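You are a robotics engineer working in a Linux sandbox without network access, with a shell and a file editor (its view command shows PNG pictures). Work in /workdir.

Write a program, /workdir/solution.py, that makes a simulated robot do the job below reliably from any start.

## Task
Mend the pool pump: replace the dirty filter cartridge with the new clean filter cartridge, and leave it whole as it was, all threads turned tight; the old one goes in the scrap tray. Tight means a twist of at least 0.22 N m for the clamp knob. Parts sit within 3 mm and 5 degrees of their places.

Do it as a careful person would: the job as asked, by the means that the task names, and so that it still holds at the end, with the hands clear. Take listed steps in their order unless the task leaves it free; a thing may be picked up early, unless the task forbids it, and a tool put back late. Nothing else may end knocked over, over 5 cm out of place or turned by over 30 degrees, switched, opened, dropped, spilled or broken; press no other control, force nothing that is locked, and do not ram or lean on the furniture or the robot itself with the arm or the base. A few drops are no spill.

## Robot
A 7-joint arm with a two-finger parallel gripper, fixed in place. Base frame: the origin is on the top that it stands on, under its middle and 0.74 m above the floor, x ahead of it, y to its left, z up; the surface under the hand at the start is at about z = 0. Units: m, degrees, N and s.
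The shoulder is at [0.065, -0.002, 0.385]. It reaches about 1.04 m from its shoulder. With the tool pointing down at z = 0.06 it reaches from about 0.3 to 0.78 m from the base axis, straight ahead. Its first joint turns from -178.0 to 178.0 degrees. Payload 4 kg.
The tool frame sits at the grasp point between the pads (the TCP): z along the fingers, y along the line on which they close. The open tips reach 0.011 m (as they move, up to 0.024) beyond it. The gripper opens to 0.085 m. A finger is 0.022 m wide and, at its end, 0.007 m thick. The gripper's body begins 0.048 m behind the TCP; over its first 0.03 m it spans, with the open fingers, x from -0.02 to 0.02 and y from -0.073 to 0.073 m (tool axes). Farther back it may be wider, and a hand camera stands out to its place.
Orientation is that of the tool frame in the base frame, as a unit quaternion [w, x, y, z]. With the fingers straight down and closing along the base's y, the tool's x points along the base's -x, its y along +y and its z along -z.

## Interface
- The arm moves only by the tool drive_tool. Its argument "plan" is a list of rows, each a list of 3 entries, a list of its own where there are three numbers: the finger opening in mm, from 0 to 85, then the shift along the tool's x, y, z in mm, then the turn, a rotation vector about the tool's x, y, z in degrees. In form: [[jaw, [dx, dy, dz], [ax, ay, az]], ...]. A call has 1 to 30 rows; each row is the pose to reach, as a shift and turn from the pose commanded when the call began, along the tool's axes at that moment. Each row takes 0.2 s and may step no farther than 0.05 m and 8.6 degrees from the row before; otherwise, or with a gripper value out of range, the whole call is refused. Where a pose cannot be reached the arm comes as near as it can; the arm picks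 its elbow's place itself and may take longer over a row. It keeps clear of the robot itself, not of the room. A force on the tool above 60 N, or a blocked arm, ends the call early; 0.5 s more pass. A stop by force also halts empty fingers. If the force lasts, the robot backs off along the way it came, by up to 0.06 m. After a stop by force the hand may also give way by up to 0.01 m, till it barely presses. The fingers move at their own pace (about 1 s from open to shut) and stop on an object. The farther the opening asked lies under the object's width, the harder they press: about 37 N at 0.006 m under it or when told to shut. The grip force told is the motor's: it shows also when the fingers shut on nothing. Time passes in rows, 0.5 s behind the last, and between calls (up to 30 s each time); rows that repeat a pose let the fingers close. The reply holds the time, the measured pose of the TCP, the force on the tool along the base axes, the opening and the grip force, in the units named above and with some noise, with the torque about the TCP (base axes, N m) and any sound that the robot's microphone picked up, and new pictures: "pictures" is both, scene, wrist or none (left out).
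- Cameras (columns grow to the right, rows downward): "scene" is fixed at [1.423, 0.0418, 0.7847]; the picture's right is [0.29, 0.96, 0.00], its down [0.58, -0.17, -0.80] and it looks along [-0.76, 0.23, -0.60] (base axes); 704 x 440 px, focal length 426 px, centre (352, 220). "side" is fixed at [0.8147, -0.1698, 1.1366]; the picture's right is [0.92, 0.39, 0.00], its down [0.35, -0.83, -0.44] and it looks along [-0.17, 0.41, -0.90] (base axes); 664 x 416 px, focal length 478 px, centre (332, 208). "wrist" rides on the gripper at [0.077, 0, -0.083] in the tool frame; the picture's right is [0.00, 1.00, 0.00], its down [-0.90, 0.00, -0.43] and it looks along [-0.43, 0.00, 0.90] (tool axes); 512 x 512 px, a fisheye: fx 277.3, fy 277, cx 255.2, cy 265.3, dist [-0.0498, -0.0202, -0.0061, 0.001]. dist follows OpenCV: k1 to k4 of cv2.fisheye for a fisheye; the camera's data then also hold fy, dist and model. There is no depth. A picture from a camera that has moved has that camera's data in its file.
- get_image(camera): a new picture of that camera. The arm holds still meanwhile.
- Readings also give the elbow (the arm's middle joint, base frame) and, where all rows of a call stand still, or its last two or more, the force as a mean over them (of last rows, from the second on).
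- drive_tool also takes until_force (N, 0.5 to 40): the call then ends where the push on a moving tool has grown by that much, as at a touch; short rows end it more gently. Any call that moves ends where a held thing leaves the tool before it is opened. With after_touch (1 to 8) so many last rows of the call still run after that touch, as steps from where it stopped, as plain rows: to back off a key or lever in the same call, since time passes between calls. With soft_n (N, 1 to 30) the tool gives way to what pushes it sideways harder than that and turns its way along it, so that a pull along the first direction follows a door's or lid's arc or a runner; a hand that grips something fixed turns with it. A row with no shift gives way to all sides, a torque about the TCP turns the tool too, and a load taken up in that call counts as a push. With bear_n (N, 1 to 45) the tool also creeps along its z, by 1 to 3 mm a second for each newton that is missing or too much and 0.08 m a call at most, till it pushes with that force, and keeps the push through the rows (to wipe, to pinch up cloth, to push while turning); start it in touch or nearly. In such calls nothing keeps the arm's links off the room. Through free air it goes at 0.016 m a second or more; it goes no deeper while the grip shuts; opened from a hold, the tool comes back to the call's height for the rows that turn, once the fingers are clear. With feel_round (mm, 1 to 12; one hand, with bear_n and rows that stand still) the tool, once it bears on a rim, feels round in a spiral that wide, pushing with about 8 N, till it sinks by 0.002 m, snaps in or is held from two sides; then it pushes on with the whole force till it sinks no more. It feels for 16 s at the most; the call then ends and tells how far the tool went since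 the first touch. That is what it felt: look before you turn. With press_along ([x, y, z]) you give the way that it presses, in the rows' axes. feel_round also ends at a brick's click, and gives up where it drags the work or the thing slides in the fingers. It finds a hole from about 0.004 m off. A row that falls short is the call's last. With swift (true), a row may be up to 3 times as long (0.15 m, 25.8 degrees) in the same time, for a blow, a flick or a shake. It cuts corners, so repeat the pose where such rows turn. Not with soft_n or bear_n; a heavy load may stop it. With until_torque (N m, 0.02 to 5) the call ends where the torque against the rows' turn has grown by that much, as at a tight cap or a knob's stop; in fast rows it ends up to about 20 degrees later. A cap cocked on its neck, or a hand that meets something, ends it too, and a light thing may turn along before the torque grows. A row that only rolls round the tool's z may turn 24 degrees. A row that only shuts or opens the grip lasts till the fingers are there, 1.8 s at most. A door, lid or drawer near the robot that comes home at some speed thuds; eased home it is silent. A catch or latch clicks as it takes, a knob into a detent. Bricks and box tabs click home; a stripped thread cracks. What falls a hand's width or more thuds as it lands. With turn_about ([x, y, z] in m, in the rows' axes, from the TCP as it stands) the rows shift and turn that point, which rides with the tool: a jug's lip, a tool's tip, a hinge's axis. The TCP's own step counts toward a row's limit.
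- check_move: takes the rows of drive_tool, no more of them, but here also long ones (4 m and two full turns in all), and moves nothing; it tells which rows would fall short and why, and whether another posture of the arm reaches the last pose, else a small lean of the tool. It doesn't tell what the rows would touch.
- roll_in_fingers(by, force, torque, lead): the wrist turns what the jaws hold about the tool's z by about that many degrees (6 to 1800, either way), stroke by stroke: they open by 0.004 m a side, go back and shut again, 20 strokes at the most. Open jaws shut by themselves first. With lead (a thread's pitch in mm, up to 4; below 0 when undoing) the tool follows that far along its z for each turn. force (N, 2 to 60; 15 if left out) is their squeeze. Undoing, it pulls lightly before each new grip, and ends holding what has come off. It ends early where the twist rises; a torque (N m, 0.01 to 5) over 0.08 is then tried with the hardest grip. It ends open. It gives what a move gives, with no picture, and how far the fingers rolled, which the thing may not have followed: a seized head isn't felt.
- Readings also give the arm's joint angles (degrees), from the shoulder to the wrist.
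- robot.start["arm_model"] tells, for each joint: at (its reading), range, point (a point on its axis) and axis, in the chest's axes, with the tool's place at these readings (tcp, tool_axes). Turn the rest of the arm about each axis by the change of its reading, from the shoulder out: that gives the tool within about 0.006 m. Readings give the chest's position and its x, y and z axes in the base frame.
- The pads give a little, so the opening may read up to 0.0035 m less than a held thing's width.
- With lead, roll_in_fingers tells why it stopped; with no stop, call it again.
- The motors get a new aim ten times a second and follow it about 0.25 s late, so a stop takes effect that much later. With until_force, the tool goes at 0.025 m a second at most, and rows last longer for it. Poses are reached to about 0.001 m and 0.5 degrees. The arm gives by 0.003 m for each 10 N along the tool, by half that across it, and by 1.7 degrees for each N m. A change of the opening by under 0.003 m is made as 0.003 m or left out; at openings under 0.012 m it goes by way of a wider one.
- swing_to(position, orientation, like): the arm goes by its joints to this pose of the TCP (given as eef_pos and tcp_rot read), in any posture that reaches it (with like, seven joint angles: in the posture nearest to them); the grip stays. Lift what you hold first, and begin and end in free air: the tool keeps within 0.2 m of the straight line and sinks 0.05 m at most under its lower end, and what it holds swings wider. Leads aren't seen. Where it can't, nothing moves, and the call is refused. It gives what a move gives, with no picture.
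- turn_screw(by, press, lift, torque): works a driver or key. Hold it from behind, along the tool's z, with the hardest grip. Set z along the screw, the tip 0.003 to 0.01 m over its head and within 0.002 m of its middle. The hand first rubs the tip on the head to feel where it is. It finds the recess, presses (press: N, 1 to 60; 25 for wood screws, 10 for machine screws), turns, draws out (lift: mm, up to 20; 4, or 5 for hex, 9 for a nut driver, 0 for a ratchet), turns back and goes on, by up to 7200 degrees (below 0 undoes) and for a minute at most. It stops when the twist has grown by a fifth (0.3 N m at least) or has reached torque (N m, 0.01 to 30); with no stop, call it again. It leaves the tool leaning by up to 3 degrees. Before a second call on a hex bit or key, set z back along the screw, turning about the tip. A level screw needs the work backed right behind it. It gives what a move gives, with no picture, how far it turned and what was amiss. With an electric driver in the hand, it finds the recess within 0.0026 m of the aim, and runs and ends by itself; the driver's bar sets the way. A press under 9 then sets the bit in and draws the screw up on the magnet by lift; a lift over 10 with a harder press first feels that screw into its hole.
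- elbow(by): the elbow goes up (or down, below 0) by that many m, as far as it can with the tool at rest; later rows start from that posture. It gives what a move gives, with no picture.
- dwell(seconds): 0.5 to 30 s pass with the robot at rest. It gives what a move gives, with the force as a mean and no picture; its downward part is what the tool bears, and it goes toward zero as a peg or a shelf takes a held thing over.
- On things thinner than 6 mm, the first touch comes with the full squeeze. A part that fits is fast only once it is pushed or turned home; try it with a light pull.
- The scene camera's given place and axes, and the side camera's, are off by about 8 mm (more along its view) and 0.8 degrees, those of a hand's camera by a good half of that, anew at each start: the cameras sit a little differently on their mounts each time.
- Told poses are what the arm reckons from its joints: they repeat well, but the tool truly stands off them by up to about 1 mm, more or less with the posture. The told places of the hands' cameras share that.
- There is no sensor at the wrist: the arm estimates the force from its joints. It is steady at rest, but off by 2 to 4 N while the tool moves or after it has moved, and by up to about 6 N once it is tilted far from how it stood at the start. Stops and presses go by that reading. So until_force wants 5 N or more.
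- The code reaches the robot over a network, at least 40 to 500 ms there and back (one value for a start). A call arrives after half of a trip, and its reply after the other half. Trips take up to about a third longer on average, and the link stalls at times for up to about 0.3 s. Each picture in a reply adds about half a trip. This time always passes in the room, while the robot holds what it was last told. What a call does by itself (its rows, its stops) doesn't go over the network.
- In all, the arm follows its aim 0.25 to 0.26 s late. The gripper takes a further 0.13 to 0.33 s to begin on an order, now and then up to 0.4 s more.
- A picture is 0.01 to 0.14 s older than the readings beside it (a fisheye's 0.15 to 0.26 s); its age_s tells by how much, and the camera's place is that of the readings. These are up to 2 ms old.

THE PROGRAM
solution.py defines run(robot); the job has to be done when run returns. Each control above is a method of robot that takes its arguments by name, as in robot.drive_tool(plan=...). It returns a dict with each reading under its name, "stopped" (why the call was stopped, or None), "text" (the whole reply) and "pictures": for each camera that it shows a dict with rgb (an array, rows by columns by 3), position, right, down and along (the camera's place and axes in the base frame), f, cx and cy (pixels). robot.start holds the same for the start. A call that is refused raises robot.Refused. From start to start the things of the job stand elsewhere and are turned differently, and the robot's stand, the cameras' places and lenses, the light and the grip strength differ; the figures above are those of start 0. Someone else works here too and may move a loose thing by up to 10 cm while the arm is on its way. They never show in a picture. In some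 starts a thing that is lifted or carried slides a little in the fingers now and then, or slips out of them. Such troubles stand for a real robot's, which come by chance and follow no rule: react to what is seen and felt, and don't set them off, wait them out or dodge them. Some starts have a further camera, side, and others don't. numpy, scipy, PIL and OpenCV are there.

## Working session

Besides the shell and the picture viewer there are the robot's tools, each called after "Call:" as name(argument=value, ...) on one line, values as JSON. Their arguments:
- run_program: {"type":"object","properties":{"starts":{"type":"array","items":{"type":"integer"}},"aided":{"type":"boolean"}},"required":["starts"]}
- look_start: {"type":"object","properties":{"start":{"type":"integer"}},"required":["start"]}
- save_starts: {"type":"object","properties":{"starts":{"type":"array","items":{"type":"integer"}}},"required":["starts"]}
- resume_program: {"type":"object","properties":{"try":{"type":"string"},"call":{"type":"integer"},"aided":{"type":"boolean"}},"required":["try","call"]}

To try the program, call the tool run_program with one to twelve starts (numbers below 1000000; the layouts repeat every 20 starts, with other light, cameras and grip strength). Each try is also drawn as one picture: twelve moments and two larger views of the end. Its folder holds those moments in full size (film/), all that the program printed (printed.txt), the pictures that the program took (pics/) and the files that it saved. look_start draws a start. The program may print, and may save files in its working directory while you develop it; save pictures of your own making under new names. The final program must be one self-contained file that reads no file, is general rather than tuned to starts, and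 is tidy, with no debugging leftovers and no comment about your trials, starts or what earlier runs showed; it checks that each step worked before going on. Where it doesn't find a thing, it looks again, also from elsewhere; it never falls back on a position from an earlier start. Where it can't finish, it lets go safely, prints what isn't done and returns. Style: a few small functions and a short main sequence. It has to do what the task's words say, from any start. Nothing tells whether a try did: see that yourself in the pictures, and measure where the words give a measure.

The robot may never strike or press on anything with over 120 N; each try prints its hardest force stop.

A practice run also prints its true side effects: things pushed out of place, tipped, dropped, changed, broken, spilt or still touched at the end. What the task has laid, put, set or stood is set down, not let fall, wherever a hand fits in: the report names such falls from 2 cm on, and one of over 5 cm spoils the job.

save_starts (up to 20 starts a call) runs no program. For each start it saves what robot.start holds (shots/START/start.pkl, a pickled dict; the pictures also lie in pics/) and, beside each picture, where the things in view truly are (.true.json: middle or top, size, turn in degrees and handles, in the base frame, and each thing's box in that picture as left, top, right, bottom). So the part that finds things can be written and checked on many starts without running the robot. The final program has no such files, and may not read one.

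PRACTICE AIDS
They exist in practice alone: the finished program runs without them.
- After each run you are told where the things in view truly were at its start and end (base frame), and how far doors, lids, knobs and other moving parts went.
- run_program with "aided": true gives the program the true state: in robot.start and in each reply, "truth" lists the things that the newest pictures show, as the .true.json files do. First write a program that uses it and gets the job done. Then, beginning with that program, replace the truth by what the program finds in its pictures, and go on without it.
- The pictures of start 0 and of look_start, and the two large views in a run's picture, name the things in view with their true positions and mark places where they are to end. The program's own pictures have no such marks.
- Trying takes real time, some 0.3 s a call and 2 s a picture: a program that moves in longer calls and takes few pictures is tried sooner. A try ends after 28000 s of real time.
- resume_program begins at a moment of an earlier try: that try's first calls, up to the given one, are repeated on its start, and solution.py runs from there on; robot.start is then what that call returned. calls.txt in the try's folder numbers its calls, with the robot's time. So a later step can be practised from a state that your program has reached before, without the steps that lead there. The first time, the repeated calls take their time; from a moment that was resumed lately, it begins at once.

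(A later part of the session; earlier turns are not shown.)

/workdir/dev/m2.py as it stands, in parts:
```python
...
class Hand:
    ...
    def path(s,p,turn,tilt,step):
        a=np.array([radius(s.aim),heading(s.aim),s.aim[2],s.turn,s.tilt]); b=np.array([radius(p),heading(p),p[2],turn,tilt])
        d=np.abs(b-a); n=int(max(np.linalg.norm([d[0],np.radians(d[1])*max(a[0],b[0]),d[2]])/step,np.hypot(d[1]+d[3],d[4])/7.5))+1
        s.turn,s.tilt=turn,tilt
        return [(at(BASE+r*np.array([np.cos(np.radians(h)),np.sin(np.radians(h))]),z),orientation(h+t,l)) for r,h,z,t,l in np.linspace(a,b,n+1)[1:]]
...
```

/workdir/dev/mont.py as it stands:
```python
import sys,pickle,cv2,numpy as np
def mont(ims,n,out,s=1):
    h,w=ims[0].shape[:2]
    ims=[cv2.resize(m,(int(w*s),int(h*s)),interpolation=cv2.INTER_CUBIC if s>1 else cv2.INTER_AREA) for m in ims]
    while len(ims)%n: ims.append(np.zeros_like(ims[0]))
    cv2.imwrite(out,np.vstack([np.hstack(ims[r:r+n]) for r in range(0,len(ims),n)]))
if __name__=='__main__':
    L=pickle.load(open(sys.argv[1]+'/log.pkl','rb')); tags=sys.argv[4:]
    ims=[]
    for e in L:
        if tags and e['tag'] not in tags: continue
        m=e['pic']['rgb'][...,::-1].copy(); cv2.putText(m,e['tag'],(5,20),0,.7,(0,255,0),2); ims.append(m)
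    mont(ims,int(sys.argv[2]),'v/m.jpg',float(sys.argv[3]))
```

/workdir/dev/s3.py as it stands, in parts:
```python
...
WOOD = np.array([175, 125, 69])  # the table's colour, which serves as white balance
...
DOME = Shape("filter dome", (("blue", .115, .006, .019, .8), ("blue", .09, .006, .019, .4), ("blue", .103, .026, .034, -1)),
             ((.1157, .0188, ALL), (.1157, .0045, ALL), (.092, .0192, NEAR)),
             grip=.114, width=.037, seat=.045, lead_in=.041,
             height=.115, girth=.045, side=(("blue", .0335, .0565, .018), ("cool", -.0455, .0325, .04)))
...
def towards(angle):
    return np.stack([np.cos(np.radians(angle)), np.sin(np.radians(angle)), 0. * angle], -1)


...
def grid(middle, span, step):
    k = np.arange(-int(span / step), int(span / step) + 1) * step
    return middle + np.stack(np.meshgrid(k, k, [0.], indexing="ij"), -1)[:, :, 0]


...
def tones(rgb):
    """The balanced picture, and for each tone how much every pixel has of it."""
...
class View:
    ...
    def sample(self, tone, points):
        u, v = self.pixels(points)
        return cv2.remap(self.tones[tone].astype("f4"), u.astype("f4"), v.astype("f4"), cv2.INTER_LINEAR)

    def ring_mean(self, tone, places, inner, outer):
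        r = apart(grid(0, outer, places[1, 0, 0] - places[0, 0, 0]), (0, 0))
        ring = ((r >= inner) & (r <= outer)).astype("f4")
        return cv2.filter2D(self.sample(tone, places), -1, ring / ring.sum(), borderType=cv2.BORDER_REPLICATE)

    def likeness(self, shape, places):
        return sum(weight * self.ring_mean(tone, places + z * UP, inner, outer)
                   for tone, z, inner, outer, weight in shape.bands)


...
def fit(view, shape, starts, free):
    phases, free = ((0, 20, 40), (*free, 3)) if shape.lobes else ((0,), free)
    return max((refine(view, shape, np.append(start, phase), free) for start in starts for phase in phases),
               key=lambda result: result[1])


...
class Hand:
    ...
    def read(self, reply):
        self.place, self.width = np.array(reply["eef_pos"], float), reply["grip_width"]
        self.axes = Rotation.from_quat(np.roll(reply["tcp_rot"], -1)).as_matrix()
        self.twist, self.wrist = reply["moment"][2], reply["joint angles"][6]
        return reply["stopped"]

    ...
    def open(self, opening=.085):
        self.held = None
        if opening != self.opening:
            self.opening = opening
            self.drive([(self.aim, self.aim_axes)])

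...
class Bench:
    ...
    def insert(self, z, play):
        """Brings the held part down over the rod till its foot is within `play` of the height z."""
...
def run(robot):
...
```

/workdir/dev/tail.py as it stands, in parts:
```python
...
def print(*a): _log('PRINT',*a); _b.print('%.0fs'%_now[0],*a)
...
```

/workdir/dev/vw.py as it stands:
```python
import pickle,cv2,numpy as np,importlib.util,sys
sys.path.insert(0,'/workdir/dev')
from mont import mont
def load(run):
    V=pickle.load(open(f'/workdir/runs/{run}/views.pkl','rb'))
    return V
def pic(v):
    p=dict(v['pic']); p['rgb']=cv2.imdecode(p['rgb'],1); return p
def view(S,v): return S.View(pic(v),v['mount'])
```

Call:
run_program(starts=[0,1,13,17,22,6,3,9], aided=true)

```text
start 0: the program ran to its end; ended at 527 s after 301 calls; force stops 0; side effects: none; picture: runs/022_start0/film.png
truly, at the start (base frame, m): clean filter cartridge middle [0.834, 0.209, 0.048], turned -107.0 degrees; filter dome middle [0.5, 0.275, 0.103], turned 0.0 degrees; clamp knob middle [0.5, 0.275, 0.172], turned 0.0 degrees; dirty filter cartridge middle [0.5, 0.275, 0.078], turned 0.0 degrees; scrap dish top [0.24, 0.275, 0.004], turned 0.0 degrees
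truly, at the end (base frame, m): clean filter cartridge middle [0.359, 0.466, 0.048], turned -145.0 degrees; filter dome middle [0.109, 0.453, 0.058], turned -19.0 degrees; clamp knob middle [0.5, 0.099, 0.012], turned -77.0 degrees; dirty filter cartridge middle [0.5, 0.275, 0.078], turned 0.0 degrees; scrap dish top [0.24, 0.275, 0.004], turned 0.0 degrees; scrap tray middle [0.24, 0.275, 0.018], turned 0.0 degrees; rubber duck middle [-0.02, 0.62, 0.038], turned -40.0 degrees
87s dropped clean filter cartridge {'centre': [0.51, 0.032, 0.027], 'tilt': 90, 'yaw': -2.0}
179s the clean cartridge had fallen over
189s found [359.8 465.7   0. ] {'centre': [0.359, 0.466, 0.048], 'tilt': 0, 'yaw': -145.0}
374s dropped filter dome {'centre': [0.372, 0.122, 0.045], 'tilt': 90, 'yaw': -154.0}
512s the filter dome had fallen over
526s found [109.4 453.8   0. ] {'centre': [0.109, 0.453, 0.058], 'tilt': 0, 'yaw': -19.0}
end 526s feels 0

start 1: the program ran to its end; ended at 626 s after 399 calls; force stops 0; side effects: none; picture: runs/022_start1/film.png
truly, at the start (base frame, m): clean filter cartridge middle [0.749, -0.273, 0.048], turned 111.0 degrees; filter dome middle [0.513, -0.124, 0.103], turned -45.0 degrees; clamp knob middle [0.513, -0.124, 0.172], turned -45.0 degrees; dirty filter cartridge middle [0.513, -0.124, 0.078], turned -45.0 degrees; scrap dish top [0.329, 0.06, 0.004], turned -45.0 degrees
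truly, at the end (base frame, m): 
82s dropped clean filter cartridge {'centre': [0.646, 0.031, 0.027], 'tilt': 90, 'yaw': -1.0}
166s the clean cartridge had fallen over
176s found [ 353.2 -212.4    0. ] None
346s dropped filter dome None
468s the arm did not get where it was sent
617s the filter dome had fallen over
626s found [ 399.8 -374.5    0. ] None
end 626s feels 0

start 13: the program ran to its end; ended at 566 s after 328 calls; force stops 0; side effects: none; picture: runs/022_start13/film.png
truly, at the start (base frame, m): clean filter cartridge middle [0.283, 0.154, 0.048], turned -146.0 degrees; filter dome middle [0.275, 0.5, 0.103], turned -90.0 degrees; clamp knob middle [0.275, 0.5, 0.172], turned -90.0 degrees; dirty filter cartridge middle [0.275, 0.5, 0.078], turned -90.0 degrees; scrap dish top [0.275, 0.76, 0.004], turned -90.0 degrees; leaflet middle [0.526, 0.225, 0.133], turned -87.0 degrees
truly, at the end (base frame, m): clean filter cartridge middle [0.066, 0.349, 0.048], turned 154.0 degrees; filter dome middle [0.035, 0.499, 0.058], turned 29.0 degrees; clamp knob middle [0.112, 0.499, 0.012], turned -136.0 degrees; dirty filter cartridge middle [0.275, 0.5, 0.078], turned -90.0 degrees; scrap dish top [0.275, 0.76, 0.004], turned -90.0 degrees; pool pump middle [0.275, 0.447, 0.086], turned -90.0 degrees
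82s dropped clean filter cartridge {'centre': [0.037, 0.528, 0.027], 'tilt': 90, 'yaw': -102.0}
137s the clean cartridge slipped out of the fingers
232s the clean cartridge had fallen over
242s found [ 65.5 348.9   0. ] {'centre': [0.066, 0.349, 0.048], 'tilt': 180, 'yaw': 154.0}
425s dropped filter dome {'centre': [0.112, 0.615, 0.045], 'tilt': 90, 'yaw': -89.0}
555s the filter dome had fallen over
565s found [ 34.5 498.9   0. ] {'centre': [0.035, 0.499, 0.058], 'tilt': 0, 'yaw': 29.0}
end 565s feels 0

start 17: the program ran to its end; ended at 493 s after 292 calls; force stops 0; side effects: none; picture: runs/022_start17/film.png
truly, at the start (base frame, m): clean filter cartridge middle [0.775, 0.236, 0.048], turned 70.0 degrees; filter dome middle [0.4, 0.275, 0.103], turned 0.0 degrees; clamp knob middle [0.4, 0.275, 0.172], turned 0.0 degrees; dirty filter cartridge middle [0.4, 0.275, 0.078], turned 0.0 degrees; scrap dish top [0.14, 0.275, 0.004], turned 0.0 degrees; pool pump middle [0.454, 0.275, 0.086], turned 0.0 degrees
truly, at the end (base frame, m): clean filter cartridge middle [0.368, 0.454, 0.048], turned 0.0 degrees; filter dome middle [0.149, 0.504, 0.058], turned -23.0 degrees; clamp knob middle [0.401, 0.098, 0.012], turned -79.0 degrees; dirty filter cartridge middle [0.4, 0.275, 0.078], turned 0.0 degrees; scrap dish top [0.14, 0.275, 0.004], turned 0.0 degrees; scrap tray middle [0.14, 0.275, 0.018], turned 0.0 degrees; rubber duck middle [-0.12, 0.62, 0.038], turned -40.0 degrees
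81s dropped clean filter cartridge {'centre': [0.41, 0.057, 0.027], 'tilt': 90, 'yaw': 167.0}
165s the clean cartridge had fallen over
173s found [368.2 453.8   0. ] {'centre': [0.368, 0.454, 0.048], 'tilt': 0, 'yaw': 0.0}
348s dropped filter dome {'centre': [0.534, 0.088, 0.045], 'tilt': 90, 'yaw': -26.0}
479s the filter dome had fallen over
492s found [148.9 504.    0. ] {'centre': [0.149, 0.504, 0.058], 'tilt': 0, 'yaw': -23.0}
end 492s feels 0

start 22: the program ran to its end; ended at 687 s after 417 calls; force stops 0; side effects: none; picture: runs/022_start22/film.png
truly, at the start (base frame, m): clean filter cartridge middle [0.51, -0.364, 0.048], turned 171.0 degrees; filter dome middle [0.477, -0.088, 0.103], turned -45.0 degrees; clamp knob middle [0.477, -0.088, 0.172], turned -45.0 degrees; dirty filter cartridge middle [0.477, -0.088, 0.078], turned -45.0 degrees; scrap dish top [0.293, 0.096, 0.004], turned -45.0 degrees; scrap tray middle [0.293, 0.096, 0.018], turned -45.0 degrees; pool pump middle [0.515, -0.126, 0.086], turned -45.0 degrees
truly, at the end (base frame, m): clean filter cartridge middle [0.703, 0.201, 0.027], turned -135.0 degrees; filter dome middle [0.535, -0.421, 0.058], turned -75.0 degrees; clamp knob middle [0.352, -0.215, 0.012], turned -135.0 degrees; dirty filter cartridge middle [0.477, -0.089, 0.078], turned -45.0 degrees; scrap dish top [0.293, 0.096, 0.004], turned -45.0 degrees; pool pump middle [0.515, -0.126, 0.086], turned -45.0 degrees
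86s dropped clean filter cartridge {'centre': [0.576, 0.058, 0.027], 'tilt': 90, 'yaw': -125.0}
140s the clean cartridge slipped out of the fingers
218s the fingers met something on the way to the clean cartridge
300s the fingers met something on the way to the clean cartridge
381s the fingers met something on the way to the clean cartridge
566s dropped filter dome {'centre': [0.587, 0.007, 0.044], 'tilt': 90, 'yaw': -10.0}
675s the filter dome had fallen over
686s found [ 534.8 -420.7    0. ] {'centre': [0.535, -0.421, 0.058], 'tilt': 0, 'yaw': -75.0}
end 686s feels 0

start 6: the program ran to its end; ended at 446 s after 241 calls; force stops 0; side effects: none; picture: runs/022_start6/film.png
truly, at the start (base frame, m): clean filter cartridge middle [0.309, 0.206, 0.048], turned -172.0 degrees; filter dome middle [0.275, 0.5, 0.103], turned -90.0 degrees; clamp knob middle [0.275, 0.5, 0.172], turned -90.0 degrees; dirty filter cartridge middle [0.275, 0.5, 0.078], turned -90.0 degrees; scrap dish top [0.275, 0.76, 0.004], turned -90.0 degrees; leaflet middle [0.522, 0.145, 0.133], turned -87.0 degrees
truly, at the end (base frame, m): clean filter cartridge middle [0.036, 0.35, 0.048], turned 158.0 degrees; filter dome middle [0.395, 0.49, 0.058], turned -11.0 degrees; clamp knob middle [0.099, 0.499, 0.012], turned -131.0 degrees; dirty filter cartridge middle [0.275, 0.5, 0.078], turned -90.0 degrees; scrap dish top [0.275, 0.76, 0.004], turned -90.0 degrees; pool pump middle [0.275, 0.446, 0.086], turned -90.0 degrees; leaflet middle [0.522, 0.143, 0.133], turned -87.0 degrees
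106s dropped clean filter cartridge {'centre': [0.068, 0.508, 0.027], 'tilt': 90, 'yaw': 93.0}
197s the clean cartridge had fallen over
207s found [ 36.4 349.9   0. ] {'centre': [0.036, 0.35, 0.048], 'tilt': 0, 'yaw': 158.0}
378s the arm did not get where it was sent
379s While freeing the hand: the arm did not get where it was sent.
380s While freeing the hand: the arm did not get where it was sent.
415s the filter dome has moved
435s the filter dome has moved
441s dropped filter dome {'centre': [0.395, 0.49, 0.058], 'tilt': 0, 'yaw': -11.0}
444s found [394.9 490.3   0. ] {'centre': [0.395, 0.49, 0.058], 'tilt': 0, 'yaw': -11.0}
end 444s feels 0

start 3: the program ran to its end; ended at 585 s after 304 calls; force stops 0; side effects: none; picture: runs/022_start3/film.png
truly, at the start (base frame, m): clean filter cartridge middle [0.535, 0.614, 0.048], turned -133.0 degrees; filter dome middle [0.265, 0.513, 0.103], turned 45.0 degrees; clamp knob middle [0.265, 0.513, 0.172], turned 45.0 degrees; dirty filter cartridge middle [0.265, 0.513, 0.078], turned 45.0 degrees; scrap dish top [0.081, 0.329, 0.004], turned 45.0 degrees
truly, at the end (base frame, m): clean filter cartridge middle [-0.013, 0.512, 0.048], turned -41.0 degrees; filter dome middle [0.365, 0.283, 0.058], turned -23.0 degrees; clamp knob middle [0.391, 0.385, 0.012], turned -32.0 degrees; dirty filter cartridge middle [0.265, 0.513, 0.078], turned 45.0 degrees; scrap dish top [0.081, 0.329, 0.004], turned 45.0 degrees; scrap tray middle [0.081, 0.329, 0.018], turned 45.0 degrees; pool pump middle [0.303, 0.551, 0.086], turned 45.0 degrees
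91s dropped clean filter cartridge {'centre': [0.461, 0.343, 0.027], 'tilt': 90, 'yaw': -140.0}
192s the clean cartridge had fallen over
203s found [-11.9 512.2   0. ] {'centre': [-0.013, 0.512, 0.048], 'tilt': 0, 'yaw': -41.0}
405s dropped filter dome {'centre': [0.111, 0.606, 0.045], 'tilt': 90, 'yaw': 90.0}
562s the filter dome had fallen over
584s found [365.4 283.    0. ] {'centre': [0.365, 0.283, 0.058], 'tilt': 0, 'yaw': -23.0}
end 584s feels 0

start 9: the program ran to its end; ended at 409 s after 242 calls; force stops 0; side effects: none; picture: runs/022_start9/film.png
truly, at the start (base frame, m): clean filter cartridge middle [0.293, 0.254, 0.048], turned 106.0 degrees; filter dome middle [0.275, 0.5, 0.103], turned -90.0 degrees; clamp knob middle [0.275, 0.5, 0.172], turned -90.0 degrees; dirty filter cartridge middle [0.275, 0.5, 0.078], turned -90.0 degrees; scrap dish top [0.275, 0.76, 0.004], turned -90.0 degrees; pool pump middle [0.275, 0.446, 0.086], turned -90.0 degrees; leaflet middle [0.562, 0.272, 0.133], turned -90.0 degrees
truly, at the end (base frame, m): clean filter cartridge middle [0.112, 0.519, 0.048], turned -145.0 degrees; filter dome middle [0.054, 0.37, 0.068], turned -3.0 degrees; clamp knob middle [0.103, 0.387, 0.012], turned -129.0 degrees; dirty filter cartridge middle [0.275, 0.5, 0.078], turned -90.0 degrees; scrap dish top [0.275, 0.76, 0.004], turned -90.0 degrees; pool pump middle [0.275, 0.447, 0.086], turned -90.0 degrees
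79s dropped clean filter cartridge {'centre': [0.112, 0.519, 0.048], 'tilt': 0, 'yaw': -145.0}
82s found [111.8 519.3   0. ] {'centre': [0.112, 0.519, 0.048], 'tilt': 0, 'yaw': -145.0}
266s dropped filter dome {'centre': [0.363, 0.23, 0.045], 'tilt': 90, 'yaw': -149.0}
399s the filter dome had fallen over
409s found [ 37.6 365.3   0. ] {'centre': [0.054, 0.37, 0.068], 'tilt': 18, 'yaw': -3.0}
end 409s feels 0
```

```bash
cd /workdir && f(){ awk -v a=$2 -v b=$3 '$1>a && $1<b' runs/022_start$1/trace.txt | grep -v "fit v" | cut -c1-190; echo; }; f 22 195 222; f 9 350 410; f 1 420 480; f 6 360 445 | grep -v "to_height\|open"; cat > /tmp/a.py <<'E'
import sys,re; sys.path.insert(0,'/workdir/dev')
from vw import *
ims=[]
for run,ts in(('022_start22',(205,)),('022_start9',(362,409)),('022_start1',(445,)),('022_start6',(415,435))):
    V=load(run)
    for t in ts:
        v=[v for v in V if v['t']<=t+.5][-1]; ims.append(pic(v)['rgb'][...,::-1])
mont(ims,3,'v/m.jpg',1)
E
python3 /tmp/a.py
```

```text
 197.2   go [626.3 173.  312. ] turn 0 tilt 0 err [ 0.1 -0.1 -1.1] ang 0.4 [12.4, 43.7, -9.9, 59.8, 7.0, 77.4, -4.0] w 85.1
 198.3 locate_lying v39 clean cartridge [704.8 197.   27. ] 0.04 0.35  -> ([702.8 201.   27. ],136) 
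 201.2   go [624.5 176.5 312. ] turn 0 tilt 0 err [ 0.6  0.3 -0.1] ang 0.2 [12.7, 43.5, -10.0, 60.0, 7.1, 77.2, -4.1] w 85.1
 202.3 locate_lying v40 clean cartridge [702.8 201.   27. ] 0.04 0.35  -> ([701.8 200.   27. ],136) 
 207.4   go [396.5 -71.1 400. ] turn 0 tilt 0 err [-0.4  0.1  0.6] ang 0.4 [-13.2, 5.7, -1.0, 101.5, -0.1, 72.4, 0.4] w 85.1
 208.5 bare_strip   -> ([ 436.8 -348.     0. ],50) 
 210.3 open  0.073  -> None w 73.3 Mz 0.04
 214.5   go [701.8 200.  312. ] turn -61 tilt 0 err [ 0.  -0.5  0. ] ang 0.3 [17.5, 58.5, 1.7, 28.4, -1.6, 93.2, -60.4] w 73.3
 217.1 to_height  0.111  -> False [706.4 198.1 122.6]
 218.2 STOP stopped in row 2: the force on the tool changed by as much as was aske [0.7064, 0.1989, 0.1228] [1.2, -0.9, 2.1]
 218.2 PRINT the fingers met something on the way to the clean cartridge
 220.0 open   -> None w 85.1 Mz -0.10

 351.8   go [242.1 425.1 400. ] turn 0 tilt 0 err [ 1.2 -0.4 -0.2] ang 0.3 [52.7, 23.3, -21.4, 80.0, 8.8, 78.3, -7.5] w 85.3
 352.9 bare_strip   -> ([ 44.4 360.4   0. ],50) 
 355.6 open  0.057  -> None w 57.3 Mz 0.12
 359.6   go [336.2 273.4 312. ] turn -103 tilt 0 err [-0.  -0.2  0.1] ang 0.1 [49.6, 16.7, 6.6, 105.2, -2.3, 58.3, -100.0] w 57.3
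 361.8 to_height  0.129  -> False [336.9 272.8 129.1]
 367.2 open  0.022  -> None w 35.2 Mz 0.07
 370.0 to_height  0.312  -> False [336.2 273.5 312.1]
 378.6 to_height  0.085  -> False [ 39.1 365.2  84.4]
 381.4 STOP stopped in row 10: the force on the tool changed by as much as was ask [0.0389, 0.365, 0.0486] [0.9, 0.0, 1.7]
 381.4 to_height  0.045 0.004 {'until_force': 6} -> True [ 38.9 365.   48.6]
 382.8 open  0.053  -> None w 53.2 Mz 0.06
 384.8   go [ 44.4 360.4  46. ] turn 50 tilt 45 err [-0.2  0.4  0.7] ang 0.1 [52.0, 65.2, -3.9, 134.0, 68.8, -45.2, 27.4] w 53.2
 386.2 open  0.022  -> None w 36.0 Mz 0.35
 387.8 to_height  0.16  -> False [ 44.2 360.5 160.2]
 392.5   go [ 44.4 360.4 160. ] turn 50 tilt -45 err [-1.2  0.6  0.9] ang 0.2 [92.0, 59.9, -33.3, 88.1, 41.8, 90.0, -0.1] w 36.0
 393.3   go [ 44.4 360.4 155. ] turn 50 tilt -45 err [-0.4  1.   0.5] ang 0.3 [92.0, 60.3, -33.2, 88.2, 42.0, 89.4, -0.4] w 36.0
 395.2 STOP stopped in row 6: the force on the tool changed by as much as was aske [0.0444, 0.3607, 0.1401] [0.4, -3.3, 0.7]
 395.2   go [ 44.4 360.4 109. ] turn 50 tilt -45 err [-0.   0.3 31.1] ang 0.0 [92.5, 62.2, -32.4, 87.9, 42.6, 88.4, -0.9] w 36.0
 396.6 open  0.062  -> None w 62.0 Mz 0.10
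 398.7 to_height  0.312  -> False [ 44.3 360.7 312.3]
 398.7 stand_up  filter dome [362.4 231.4  45. ] 122  -> None 
 398.7 PRINT the filter dome had fallen over
 400.1 open   -> None w 84.8 Mz -0.23
 403.1   go [237.8 413.4 400. ] turn 0 tilt 0 err [ 0.9 -0.1 -0.6] ang 0.4 [48.3, 22.3, -26.8, 82.5, 9.9, 77.5, -8.5] w 84.8
 405.1 unwind  66.73  -> None [64.4, 20.0, -3.5, 83.0, 1.5, 77.0, -1.0]
 407.6   go [ 48.  278.5 312. ] turn 0 tilt 0 err [-0.2  0.9  0.3] ang 0.4 [75.6, 3.7, -17.3, 122.1, 1.1, 54.1, -1.3] w 84.8
 408.7 locate v49 filter dome [ 44.4 360.4   0. ] 0.13  -> [ 37.6 365.3   0. ] 
 408.7 PRINT found [ 37.6 365.3   0. ] {'centre': [0.054, 0.37, 0.068], 'tilt': 18, 'yaw': -3.0}

 420.7 locate v58 filter dome [ 356.3 -208.     0. ] 0.13  -> None 
 423.1   go [368.3 -69.9 312. ] turn 0 tilt 0 err [-0.7  0.2  0.2] ang 0.3 [-12.3, 7.7, 0.8, 117.2, -0.2, 54.8, 0.6] w 85.1
 424.2 locate v59 filter dome [448.3 -88.    0. ] 0.13  -> None 
 424.2 locate_lying v60 filter dome [ 512.3 -124.     0. ] 0.48 0.17  -> ([572.3  44.   45. ],260) 
 426.9   go [490.6  37.  312. ] turn 0 tilt 0 err [0.4 0.5 0.3] ang 0.4 [0.4, 22.1, -6.2, 97.2, 2.7, 60.6, -2.1] w 85.1
 428.0 locate_lying v61 filter dome [572.3  44.   45. ] 0.04 0.35  -> ([571.3  56.   45. ],266) 
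 430.3   go [489.8  47.1 312. ] turn 0 tilt 0 err [-0.4 -0.4  0.2] ang 0.5 [1.2, 22.1, -6.7, 97.3, 2.9, 60.5, -2.2] w 85.1
 431.3 locate_lying v62 filter dome [571.3  56.   45. ] 0.04 0.35  -> ([571.3  55.   45. ],266) 
 435.1   go [ 433.2 -102.3  400. ] turn 0 tilt 0 err [0.4 0.9 0.2] ang 0.4 [-13.6, 11.5, 2.4, 94.6, -0.6, 73.7, 0.9] w 85.1
 436.2 bare_strip   -> ([422.3 276.    0. ],-50) 
 438.0 open  0.057  -> None w 57.3 Mz -0.06
 442.1   go [567.9   5.6 312. ] turn 85 tilt 0 err [-0.6 -0.3  1. ] ang 0.2 [-11.1, 32.7, -19.2, 81.4, 11.1, 67.7, 76.7] w 57.3
 444.2 to_height  0.129  -> False [568.2   6.4 129.7]
 449.6 open  0.022  -> None w 35.2 Mz -0.08
 453.1 to_height  0.312  -> False [568.5   5.8 312.1]
 460.8 to_height  0.085  -> False [430.  274.9  84.9]
 463.5 STOP stopped in row 10: the force on the tool changed by as much as was ask [0.4303, 0.2746, 0.0491] [-1.8, -1.4, 3.6]
 463.5 to_height  0.045 0.004 {'until_force': 6} -> True [430.3 274.6  49.1]
 464.9 open  0.053  -> None w 53.8 Mz -0.10
 467.8 STOP stopped in row 7: the arm was blocked (forearm on something outside);  [0.4328, 0.266, 0.0456] [-1.0, -1.5, 1.3]
 467.8   go [422.3 276.   46. ] turn -49 tilt 45 err [ 10.5 -10.   -0.4] ang 0.0 [88.5, 67.6, 40.5, 122.2, -12.8, -8.1, -72.7] w 53.8
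 467.8 PRINT the arm did not get where it was sent
 469.1 open   -> None w 85.1 Mz -0.07
 471.9 to_height  0.312  -> False [432.6 265.3 312.7]
 476.4   go [ 494.  -118.9  400. ] turn 0 tilt 0 err [-0.2 -0.3  0.1] ang 0.4 [21.7, 26.8, 58.6, 84.5, -23.1, 81.7, 22.4] w 85.1
 479.7 unwind  -15.32  -> None [-13.9, 20.0, 2.0, 82.9, -0.5, 77.3, 0.7]

 364.4 locate v35 filter dome [275.4 500.1  45. ] 0.012 {'enough': 0.5} -> [275.4 499.8  45. ] 
 368.0 take_hold  filter dome [275.4 499.8  45. ]  -> None [ -0.9  -0.3 114.8]
 375.6   go [450.6 464.9 312. ] turn 102 tilt 0 err [ 0.2 -0.8 -0.1] ang 0.5 [30.2, 54.8, -54.8, 54.4, 41.9, 87.5, 79.3] w 35.1
 377.9 STOP stopped in row 8: the arm was blocked (forearm on something outside);  [0.4999, 0.4375, 0.2624] [0.1, 0.0, -2.2]
 377.9   go [512.1 431.6 250. ] turn 102 tilt 54 err [-12.2   5.9  12.4] ang 0.0 [14.9, 77.8, -67.7, 31.6, 20.4, 98.3, 99.8] w 35.1
 377.9 PRINT the arm did not get where it was sent
 379.0 STOP stopped in row 2: the arm was blocked (forearm on something outside);  [0.4959, 0.435, 0.2665] [-1.1, 1.4, -0.7]
 379.0 PRINT While freeing the hand: the arm did not get where it was sent.
 380.1 STOP stopped in row 2: the arm was blocked (forearm on something outside);  [0.4931, 0.4331, 0.2659] [-4.1, -2.3, -1.5]
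 380.1 PRINT While freeing the hand: the arm did not get where it was sent.
 384.6 STOP stopped in row 18: the force on the tool changed by as much as was ask [0.494, 0.4337, 0.1999] [-2.6, -1.7, -2.8]
 386.5 SOUND heard: thud
 392.6   go [238.3 413.2 400. ] turn 0 tilt 0 err [-0.5  0.1  0.8] ang 0.1 [41.0, 24.6, -39.3, 82.0, 15.7, 78.9, -14.1] w 85.0
 395.2 unwind  66.65  -> None [65.5, 20.1, -1.3, 82.9, 0.4, 77.1, -0.2]
 396.6   go [243.  424.8 312. ] turn 0 tilt 0 err [-0.1  0.   0.4] ang 0.3 [65.3, 25.7, -1.9, 91.2, 1.1, 63.1, -0.8] w 85.0
 397.8 locate v37 filter dome [275.4 500.1  45. ] 0.13  -> None 
 399.3   go [243.  424.8 312. ] turn 0 tilt 0 err [ 0.  -0.1  0.5] ang 0.1 [65.3, 25.6, -1.9, 91.3, 1.1, 63.0, -0.8] w 85.0
 400.5 locate v38 filter dome [275.4 500.1  45. ] 0.13  -> None 
 403.0   go [351.3 401.7 312. ] turn 0 tilt 0 err [ 0.8 -0.5  0.4] ang 0.1 [55.0, 29.8, 1.9, 84.3, -1.0, 66.0, 1.1] w 85.0
 404.2 locate v40 filter dome [399.4 468.1   0. ] 0.13  -> [394.9 490.4   0. ] 
 404.2 clear_turn  [394.9 490.4 114. ]  -> -45 
 406.8   go [394.9 490.4 312. ] turn -45 tilt 0 err [0.1 0.7 0.2] ang 0.2 [61.8, 43.2, 13.6, 60.2, -9.5, 77.5, -39.0] w 85.0
 409.9 locate v41 filter dome [394.9 490.4   0. ] 0.012 {'enough': 0.5} -> [395.  489.9   0. ] 
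 414.8 locate v42 filter dome [395.  489.9   0. ] 0.012 {'enough': 0.5} -> None 
 414.8 PRINT the filter dome has moved
 419.8   go [238.3 413.2 400. ] turn 0 tilt 0 err [-0.4 -0.7 -0.2] ang 0.3 [65.9, 19.7, -1.0, 83.4, 0.5, 76.6, -0.2] w 85.0
 421.0 unwind  66.65  -> None [65.8, 19.9, -0.9, 83.2, 0.4, 76.8, -0.3]
 422.8   go [348.7 422.7 312. ] turn 0 tilt 0 err [ 0.1 -0.4 -0.5] ang 0.4 [56.8, 31.9, 2.4, 80.7, -1.5, 67.6, 1.4] w 85.0
 424.1 locate v43 filter dome [394.9 490.4   0. ] 0.13  -> [395.1 490.    0. ] 
 424.1 clear_turn  [395.1 490.  114. ]  -> -45 
 426.6   go [395.1 490.  312. ] turn -45 tilt 0 err [-0.9  1.2 -0.2] ang 0.4 [61.2, 43.3, 12.5, 60.0, -9.0, 77.7, -39.3] w 85.0
 429.7 locate v44 filter dome [395.1 490.    0. ] 0.012 {'enough': 0.5} -> [395.  490.1   0. ] 
 434.6 locate v45 filter dome [395.  490.1   0. ] 0.012 {'enough': 0.5} -> None 
 434.6 PRINT the filter dome has moved
 439.6   go [238.3 413.2 400. ] turn 0 tilt 0 err [-0.   0.   0.4] ang 0.1 [65.4, 19.9, -1.5, 83.1, 0.4, 76.9, -0.1] w 85.0
 440.6 unwind  66.65  -> None [65.3, 20.1, -1.4, 82.9, 0.3, 77.1, -0.2]
 440.6 PRINT dropped filter dome {'centre': [0.395, 0.49, 0.058], 'tilt': 0, 'yaw': -11.0}
 443.3   go [397.8 402.1 312. ] turn 0 tilt 0 err [ 0.6 -0.2 -0.6] ang 0.2 [52.0, 33.5, 3.6, 77.9, -2.0, 68.7, 1.9] w 85.0
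 444.5 locate v46 filter dome [450.6 464.9   0. ] 0.13  -> [394.9 490.3   0. ] 
 444.5 PRINT found [394.9 490.3   0. ] {'centre': [0.395, 0.49, 0.058], 'tilt': 0, 'yaw': -11.0}
```

View /workdir/v/m.jpg

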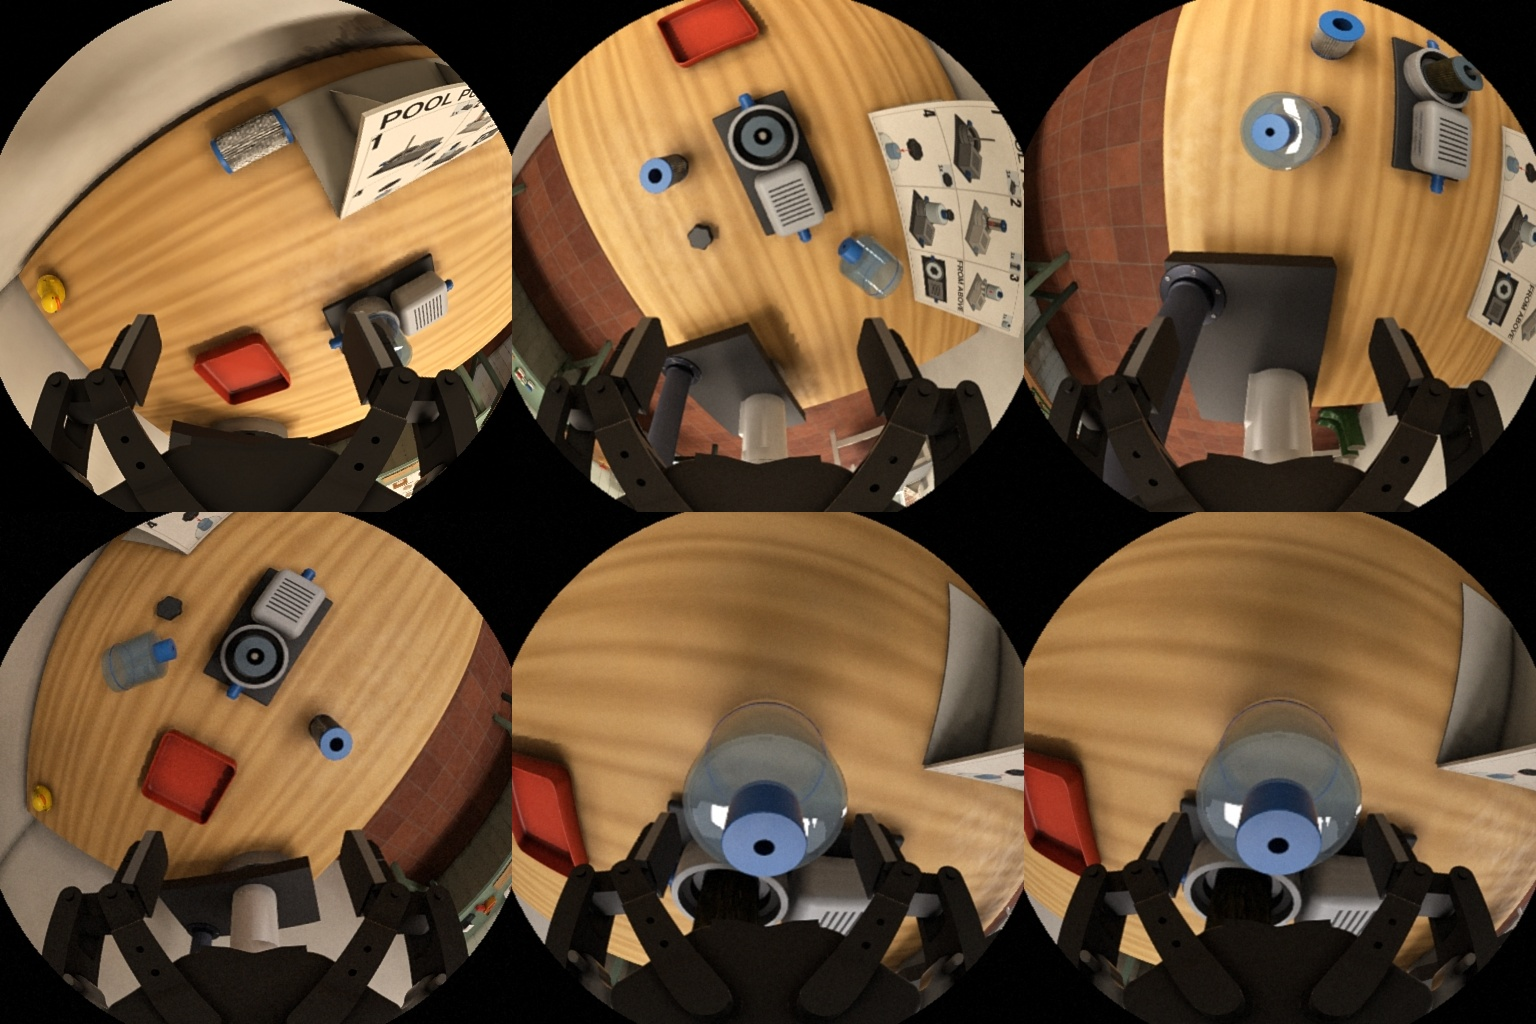

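```bash
cd /workdir && awk '$1>409 && $1<416' runs/022_start6/trace.txt | cut -c1-150; cat > /tmp/a.py <<'E'
import sys,re; sys.path.insert(0,'/workdir/dev')
from vw import *; import s3 as S
V=load('022_start6'); ims=[]
for n in(41,42):
    v=view(S,V[n]); p=np.array([.395,.49,0]); P=S.grid(p,.052,.002); sc=v.likeness(S.DOME,P); print(sc.max(),sc[26,26],[v.ring_mean(t,P+z*S.UP,a,b)[26,26] for t,z,a,b,w in S.DOME.bands])
    print(S.fit(v,S.DOME,[p],(0,1)))
    rgb=v.sample('rgb',(p+[[.01,0,.115],[0,.012,.115]])[None])[0]*S.WOOD.mean(); print(rgb,(rgb[:,2]-rgb[:,0])/(rgb[:,2]+rgb[:,0]+10))
    ims+= [np.clip(v.tones['rgb']*S.WOOD.mean(),0,255).astype('u1')[...,::-1],(np.stack([v.tones[k] for k in('blue','slate','wood')],-1)*255).astype('u1')]
mont(ims,4,'v/m.jpg',.75)
E
python3 /tmp/a.py
```

```text
 409.9    fit v41 filter dome (0, 1) [395.  489.9   0. ] 0.81
 409.9 locate v41 filter dome [394.9 490.4   0. ] 0.012 {'enough': 0.5} -> [395.  489.9   0. ] 
 414.8 locate v42 filter dome [395.  489.9   0. ] 0.012 {'enough': 0.5} -> None 
 414.8 PRINT the filter dome has moved
 414.8 open   -> None w 85.0 Mz 0.05
0.59957695 0.59957695 [np.float32(0.50848573), np.float32(0.48200387), np.float32(1.31490615e-05)]
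(array([0.39502102, 0.48985915, 0.        , 0.        ]), np.float64(0.8135593220338984))
[[ 93.54346651 125.1052326  165.79088295]
 [102.9240734  132.86635423 169.9690901 ]] [0.26824435 0.23699766]
0.28548953 0.23093273 [np.float32(0.14880615), np.float32(0.3451014), np.float32(0.02615275)]
(array([0.39482058, 0.48987358, 0.        , 0.        ]), np.float64(0.8803418803418803))
[[114.11623281 133.15911055 164.87988675]
 [123.82420743 142.26027489 174.31593347]] [0.17565514 0.16385962]
```

View /workdir/v/m.jpg

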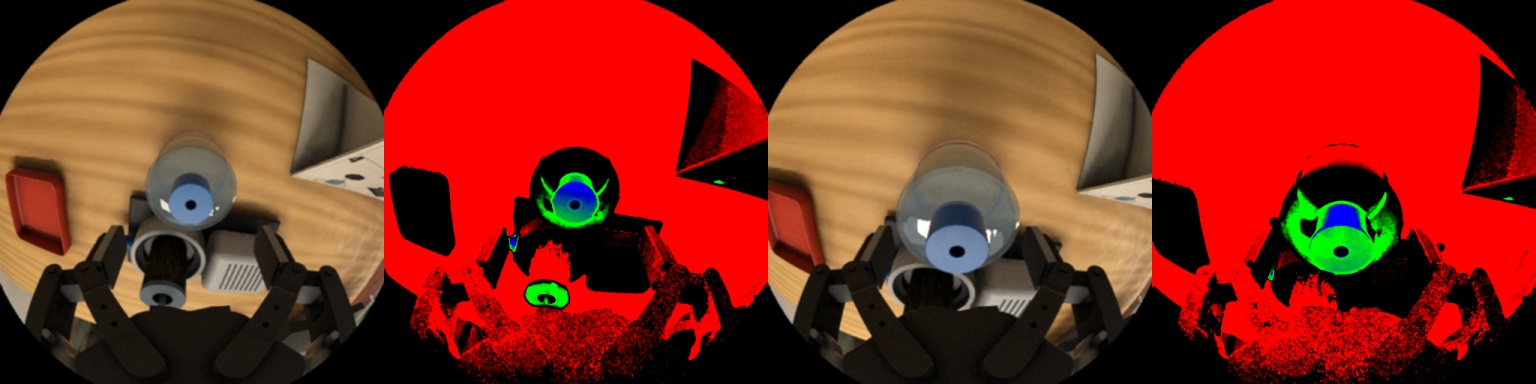

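```bash
cd /workdir && cat > /tmp/a.py <<'E'
import sys,re,glob; sys.path.insert(0,'/workdir/dev')
from vw import *; import s3 as S
def job(run):
    V=load(run.split('/')[-1]); out=[]
    for m in re.finditer(r'locate v(\d+) (clean cartridge|dirty cartridge|filter dome|pump\'s rod) \[[^\]]*\] (0\.13|0\.012).*-> \[([^\]]*)\]',open(run+'/trace.txt').read()):
        v=view(S,V[int(m[1])]); p=np.array(list(map(float,m[4].split())))/1e3; P=S.grid(p,.046,.002); c=23
        sh={'c':S.CLEAN,'d':S.DIRTY,'f':S.DOME,'p':S.ROD}[m[2][0]]
        z,r=(.115,.012) if sh is S.DOME else (.16,.012) if sh is S.ROD else (.095,.02)
        rgb=np.median(v.sample('rgb',(p+z*S.UP+r*S.towards(np.arange(0,360,15.)))[None])[0],0)*S.WOOD.mean()
        sc=[v.likeness(s,P)[c-2:c+3,c-2:c+3].max() for s in(sh,S.CLEAN,S.DIRTY)]
        out.append((m[2][:5],m[3],run[-11:],int(m[1]),(rgb[2]-rgb[0])/(rgb[2]+rgb[0]+10),rgb.mean()/S.WOOD.mean(),*sc))
    return out
from multiprocessing import Pool
R=sum(Pool(2).map(job,[r for r in sorted(glob.glob('/workdir/runs/*')) if r[14:17] in('009','010','012','014','015','017','022') and glob.glob(r+'/views.pkl')]),[])
pickle.dump(R,open('/tmp/R.pkl','wb'))
for k in sorted({r[:2] for r in R}):
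    A=np.array([r[4:] for r in R if r[:2]==k],float); print(k,len(A))
    for n,a in zip(('ratio','light','own','asClean','asDirty'),A.T): print('   ',n,np.round(np.percentile(a,[0,2,10,50,90,98,100]),2))
E
python3 /tmp/a.py
```

```text
('clean', '0.012') 113
    ratio [0.24 0.28 0.36 0.43 0.51 0.54 0.54]
    light [0.49 0.51 0.54 0.66 0.77 0.93 1.03]
    own [0.65 0.75 0.9  0.99 1.   1.   1.  ]
    asClean [0.65 0.75 0.9  0.99 1.   1.   1.  ]
    asDirty [0.   0.   0.02 0.04 0.06 0.24 0.3 ]
('clean', '0.13') 99
    ratio [0.25 0.28 0.38 0.43 0.48 0.5  0.53]
    light [0.69 0.69 0.72 0.83 0.93 1.07 1.08]
    own [0.58 0.76 0.98 1.   1.   1.   1.  ]
    asClean [0.58 0.76 0.98 1.   1.   1.   1.  ]
    asDirty [-0.03  0.01  0.03  0.06  0.07  0.18  0.32]
('dirty', '0.012') 86
    ratio [-0.    0.    0.01  0.04  0.06  0.07  0.08]
    light [0.43 0.47 0.51 0.61 0.71 0.75 0.79]
    own [0.77 0.81 0.86 0.92 0.99 1.   1.  ]
    asClean [0.   0.   0.   0.   0.02 0.03 0.04]
    asDirty [0.77 0.81 0.86 0.92 0.99 1.   1.  ]
('dirty', '0.13') 67
    ratio [0.01 0.02 0.02 0.04 0.08 0.09 0.1 ]
    light [0.68 0.7  0.72 0.77 0.86 0.92 0.93]
    own [0.75 0.81 0.92 0.99 1.   1.   1.  ]
    asClean [-0.  0.  0.  0.  0.  0.  0.]
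    asDirty [0.75 0.81 0.92 0.99 1.   1.   1.  ]
('filte', '0.012') 164
    ratio [0.22 0.23 0.31 0.43 0.49 0.54 0.56]
    light [0.49 0.52 0.59 0.72 0.84 1.24 1.43]
    own [0.43 0.55 0.85 0.95 1.07 1.09 1.11]
    asClean [-0.    0.11  0.17  0.3   0.53  0.55  0.57]
    asDirty [-0.18 -0.16 -0.12  0.04  0.23  0.31  0.48]
('filte', '0.13') 156
    ratio [0.25 0.27 0.39 0.46 0.5  0.53 0.54]
    light [0.71 0.75 0.78 0.82 0.97 1.06 1.37]
    own [0.52 0.79 1.07 1.16 1.19 1.2  1.2 ]
    asClean [0.09 0.17 0.21 0.31 0.42 0.51 0.53]
    asDirty [-0.51 -0.47 -0.39  0.03  0.22  0.35  0.51]
("pump'", '0.13') 22
    ratio [0.43 0.43 0.43 0.47 0.49 0.51 0.52]
    light [0.77 0.77 0.77 0.82 0.91 0.93 0.94]
    own [1. 1. 1. 1. 1. 1. 1.]
    asClean [0.78 0.78 0.79 0.81 0.82 0.82 0.82]
    asDirty [-0.8  -0.8  -0.78 -0.69 -0.61 -0.53 -0.49]
```

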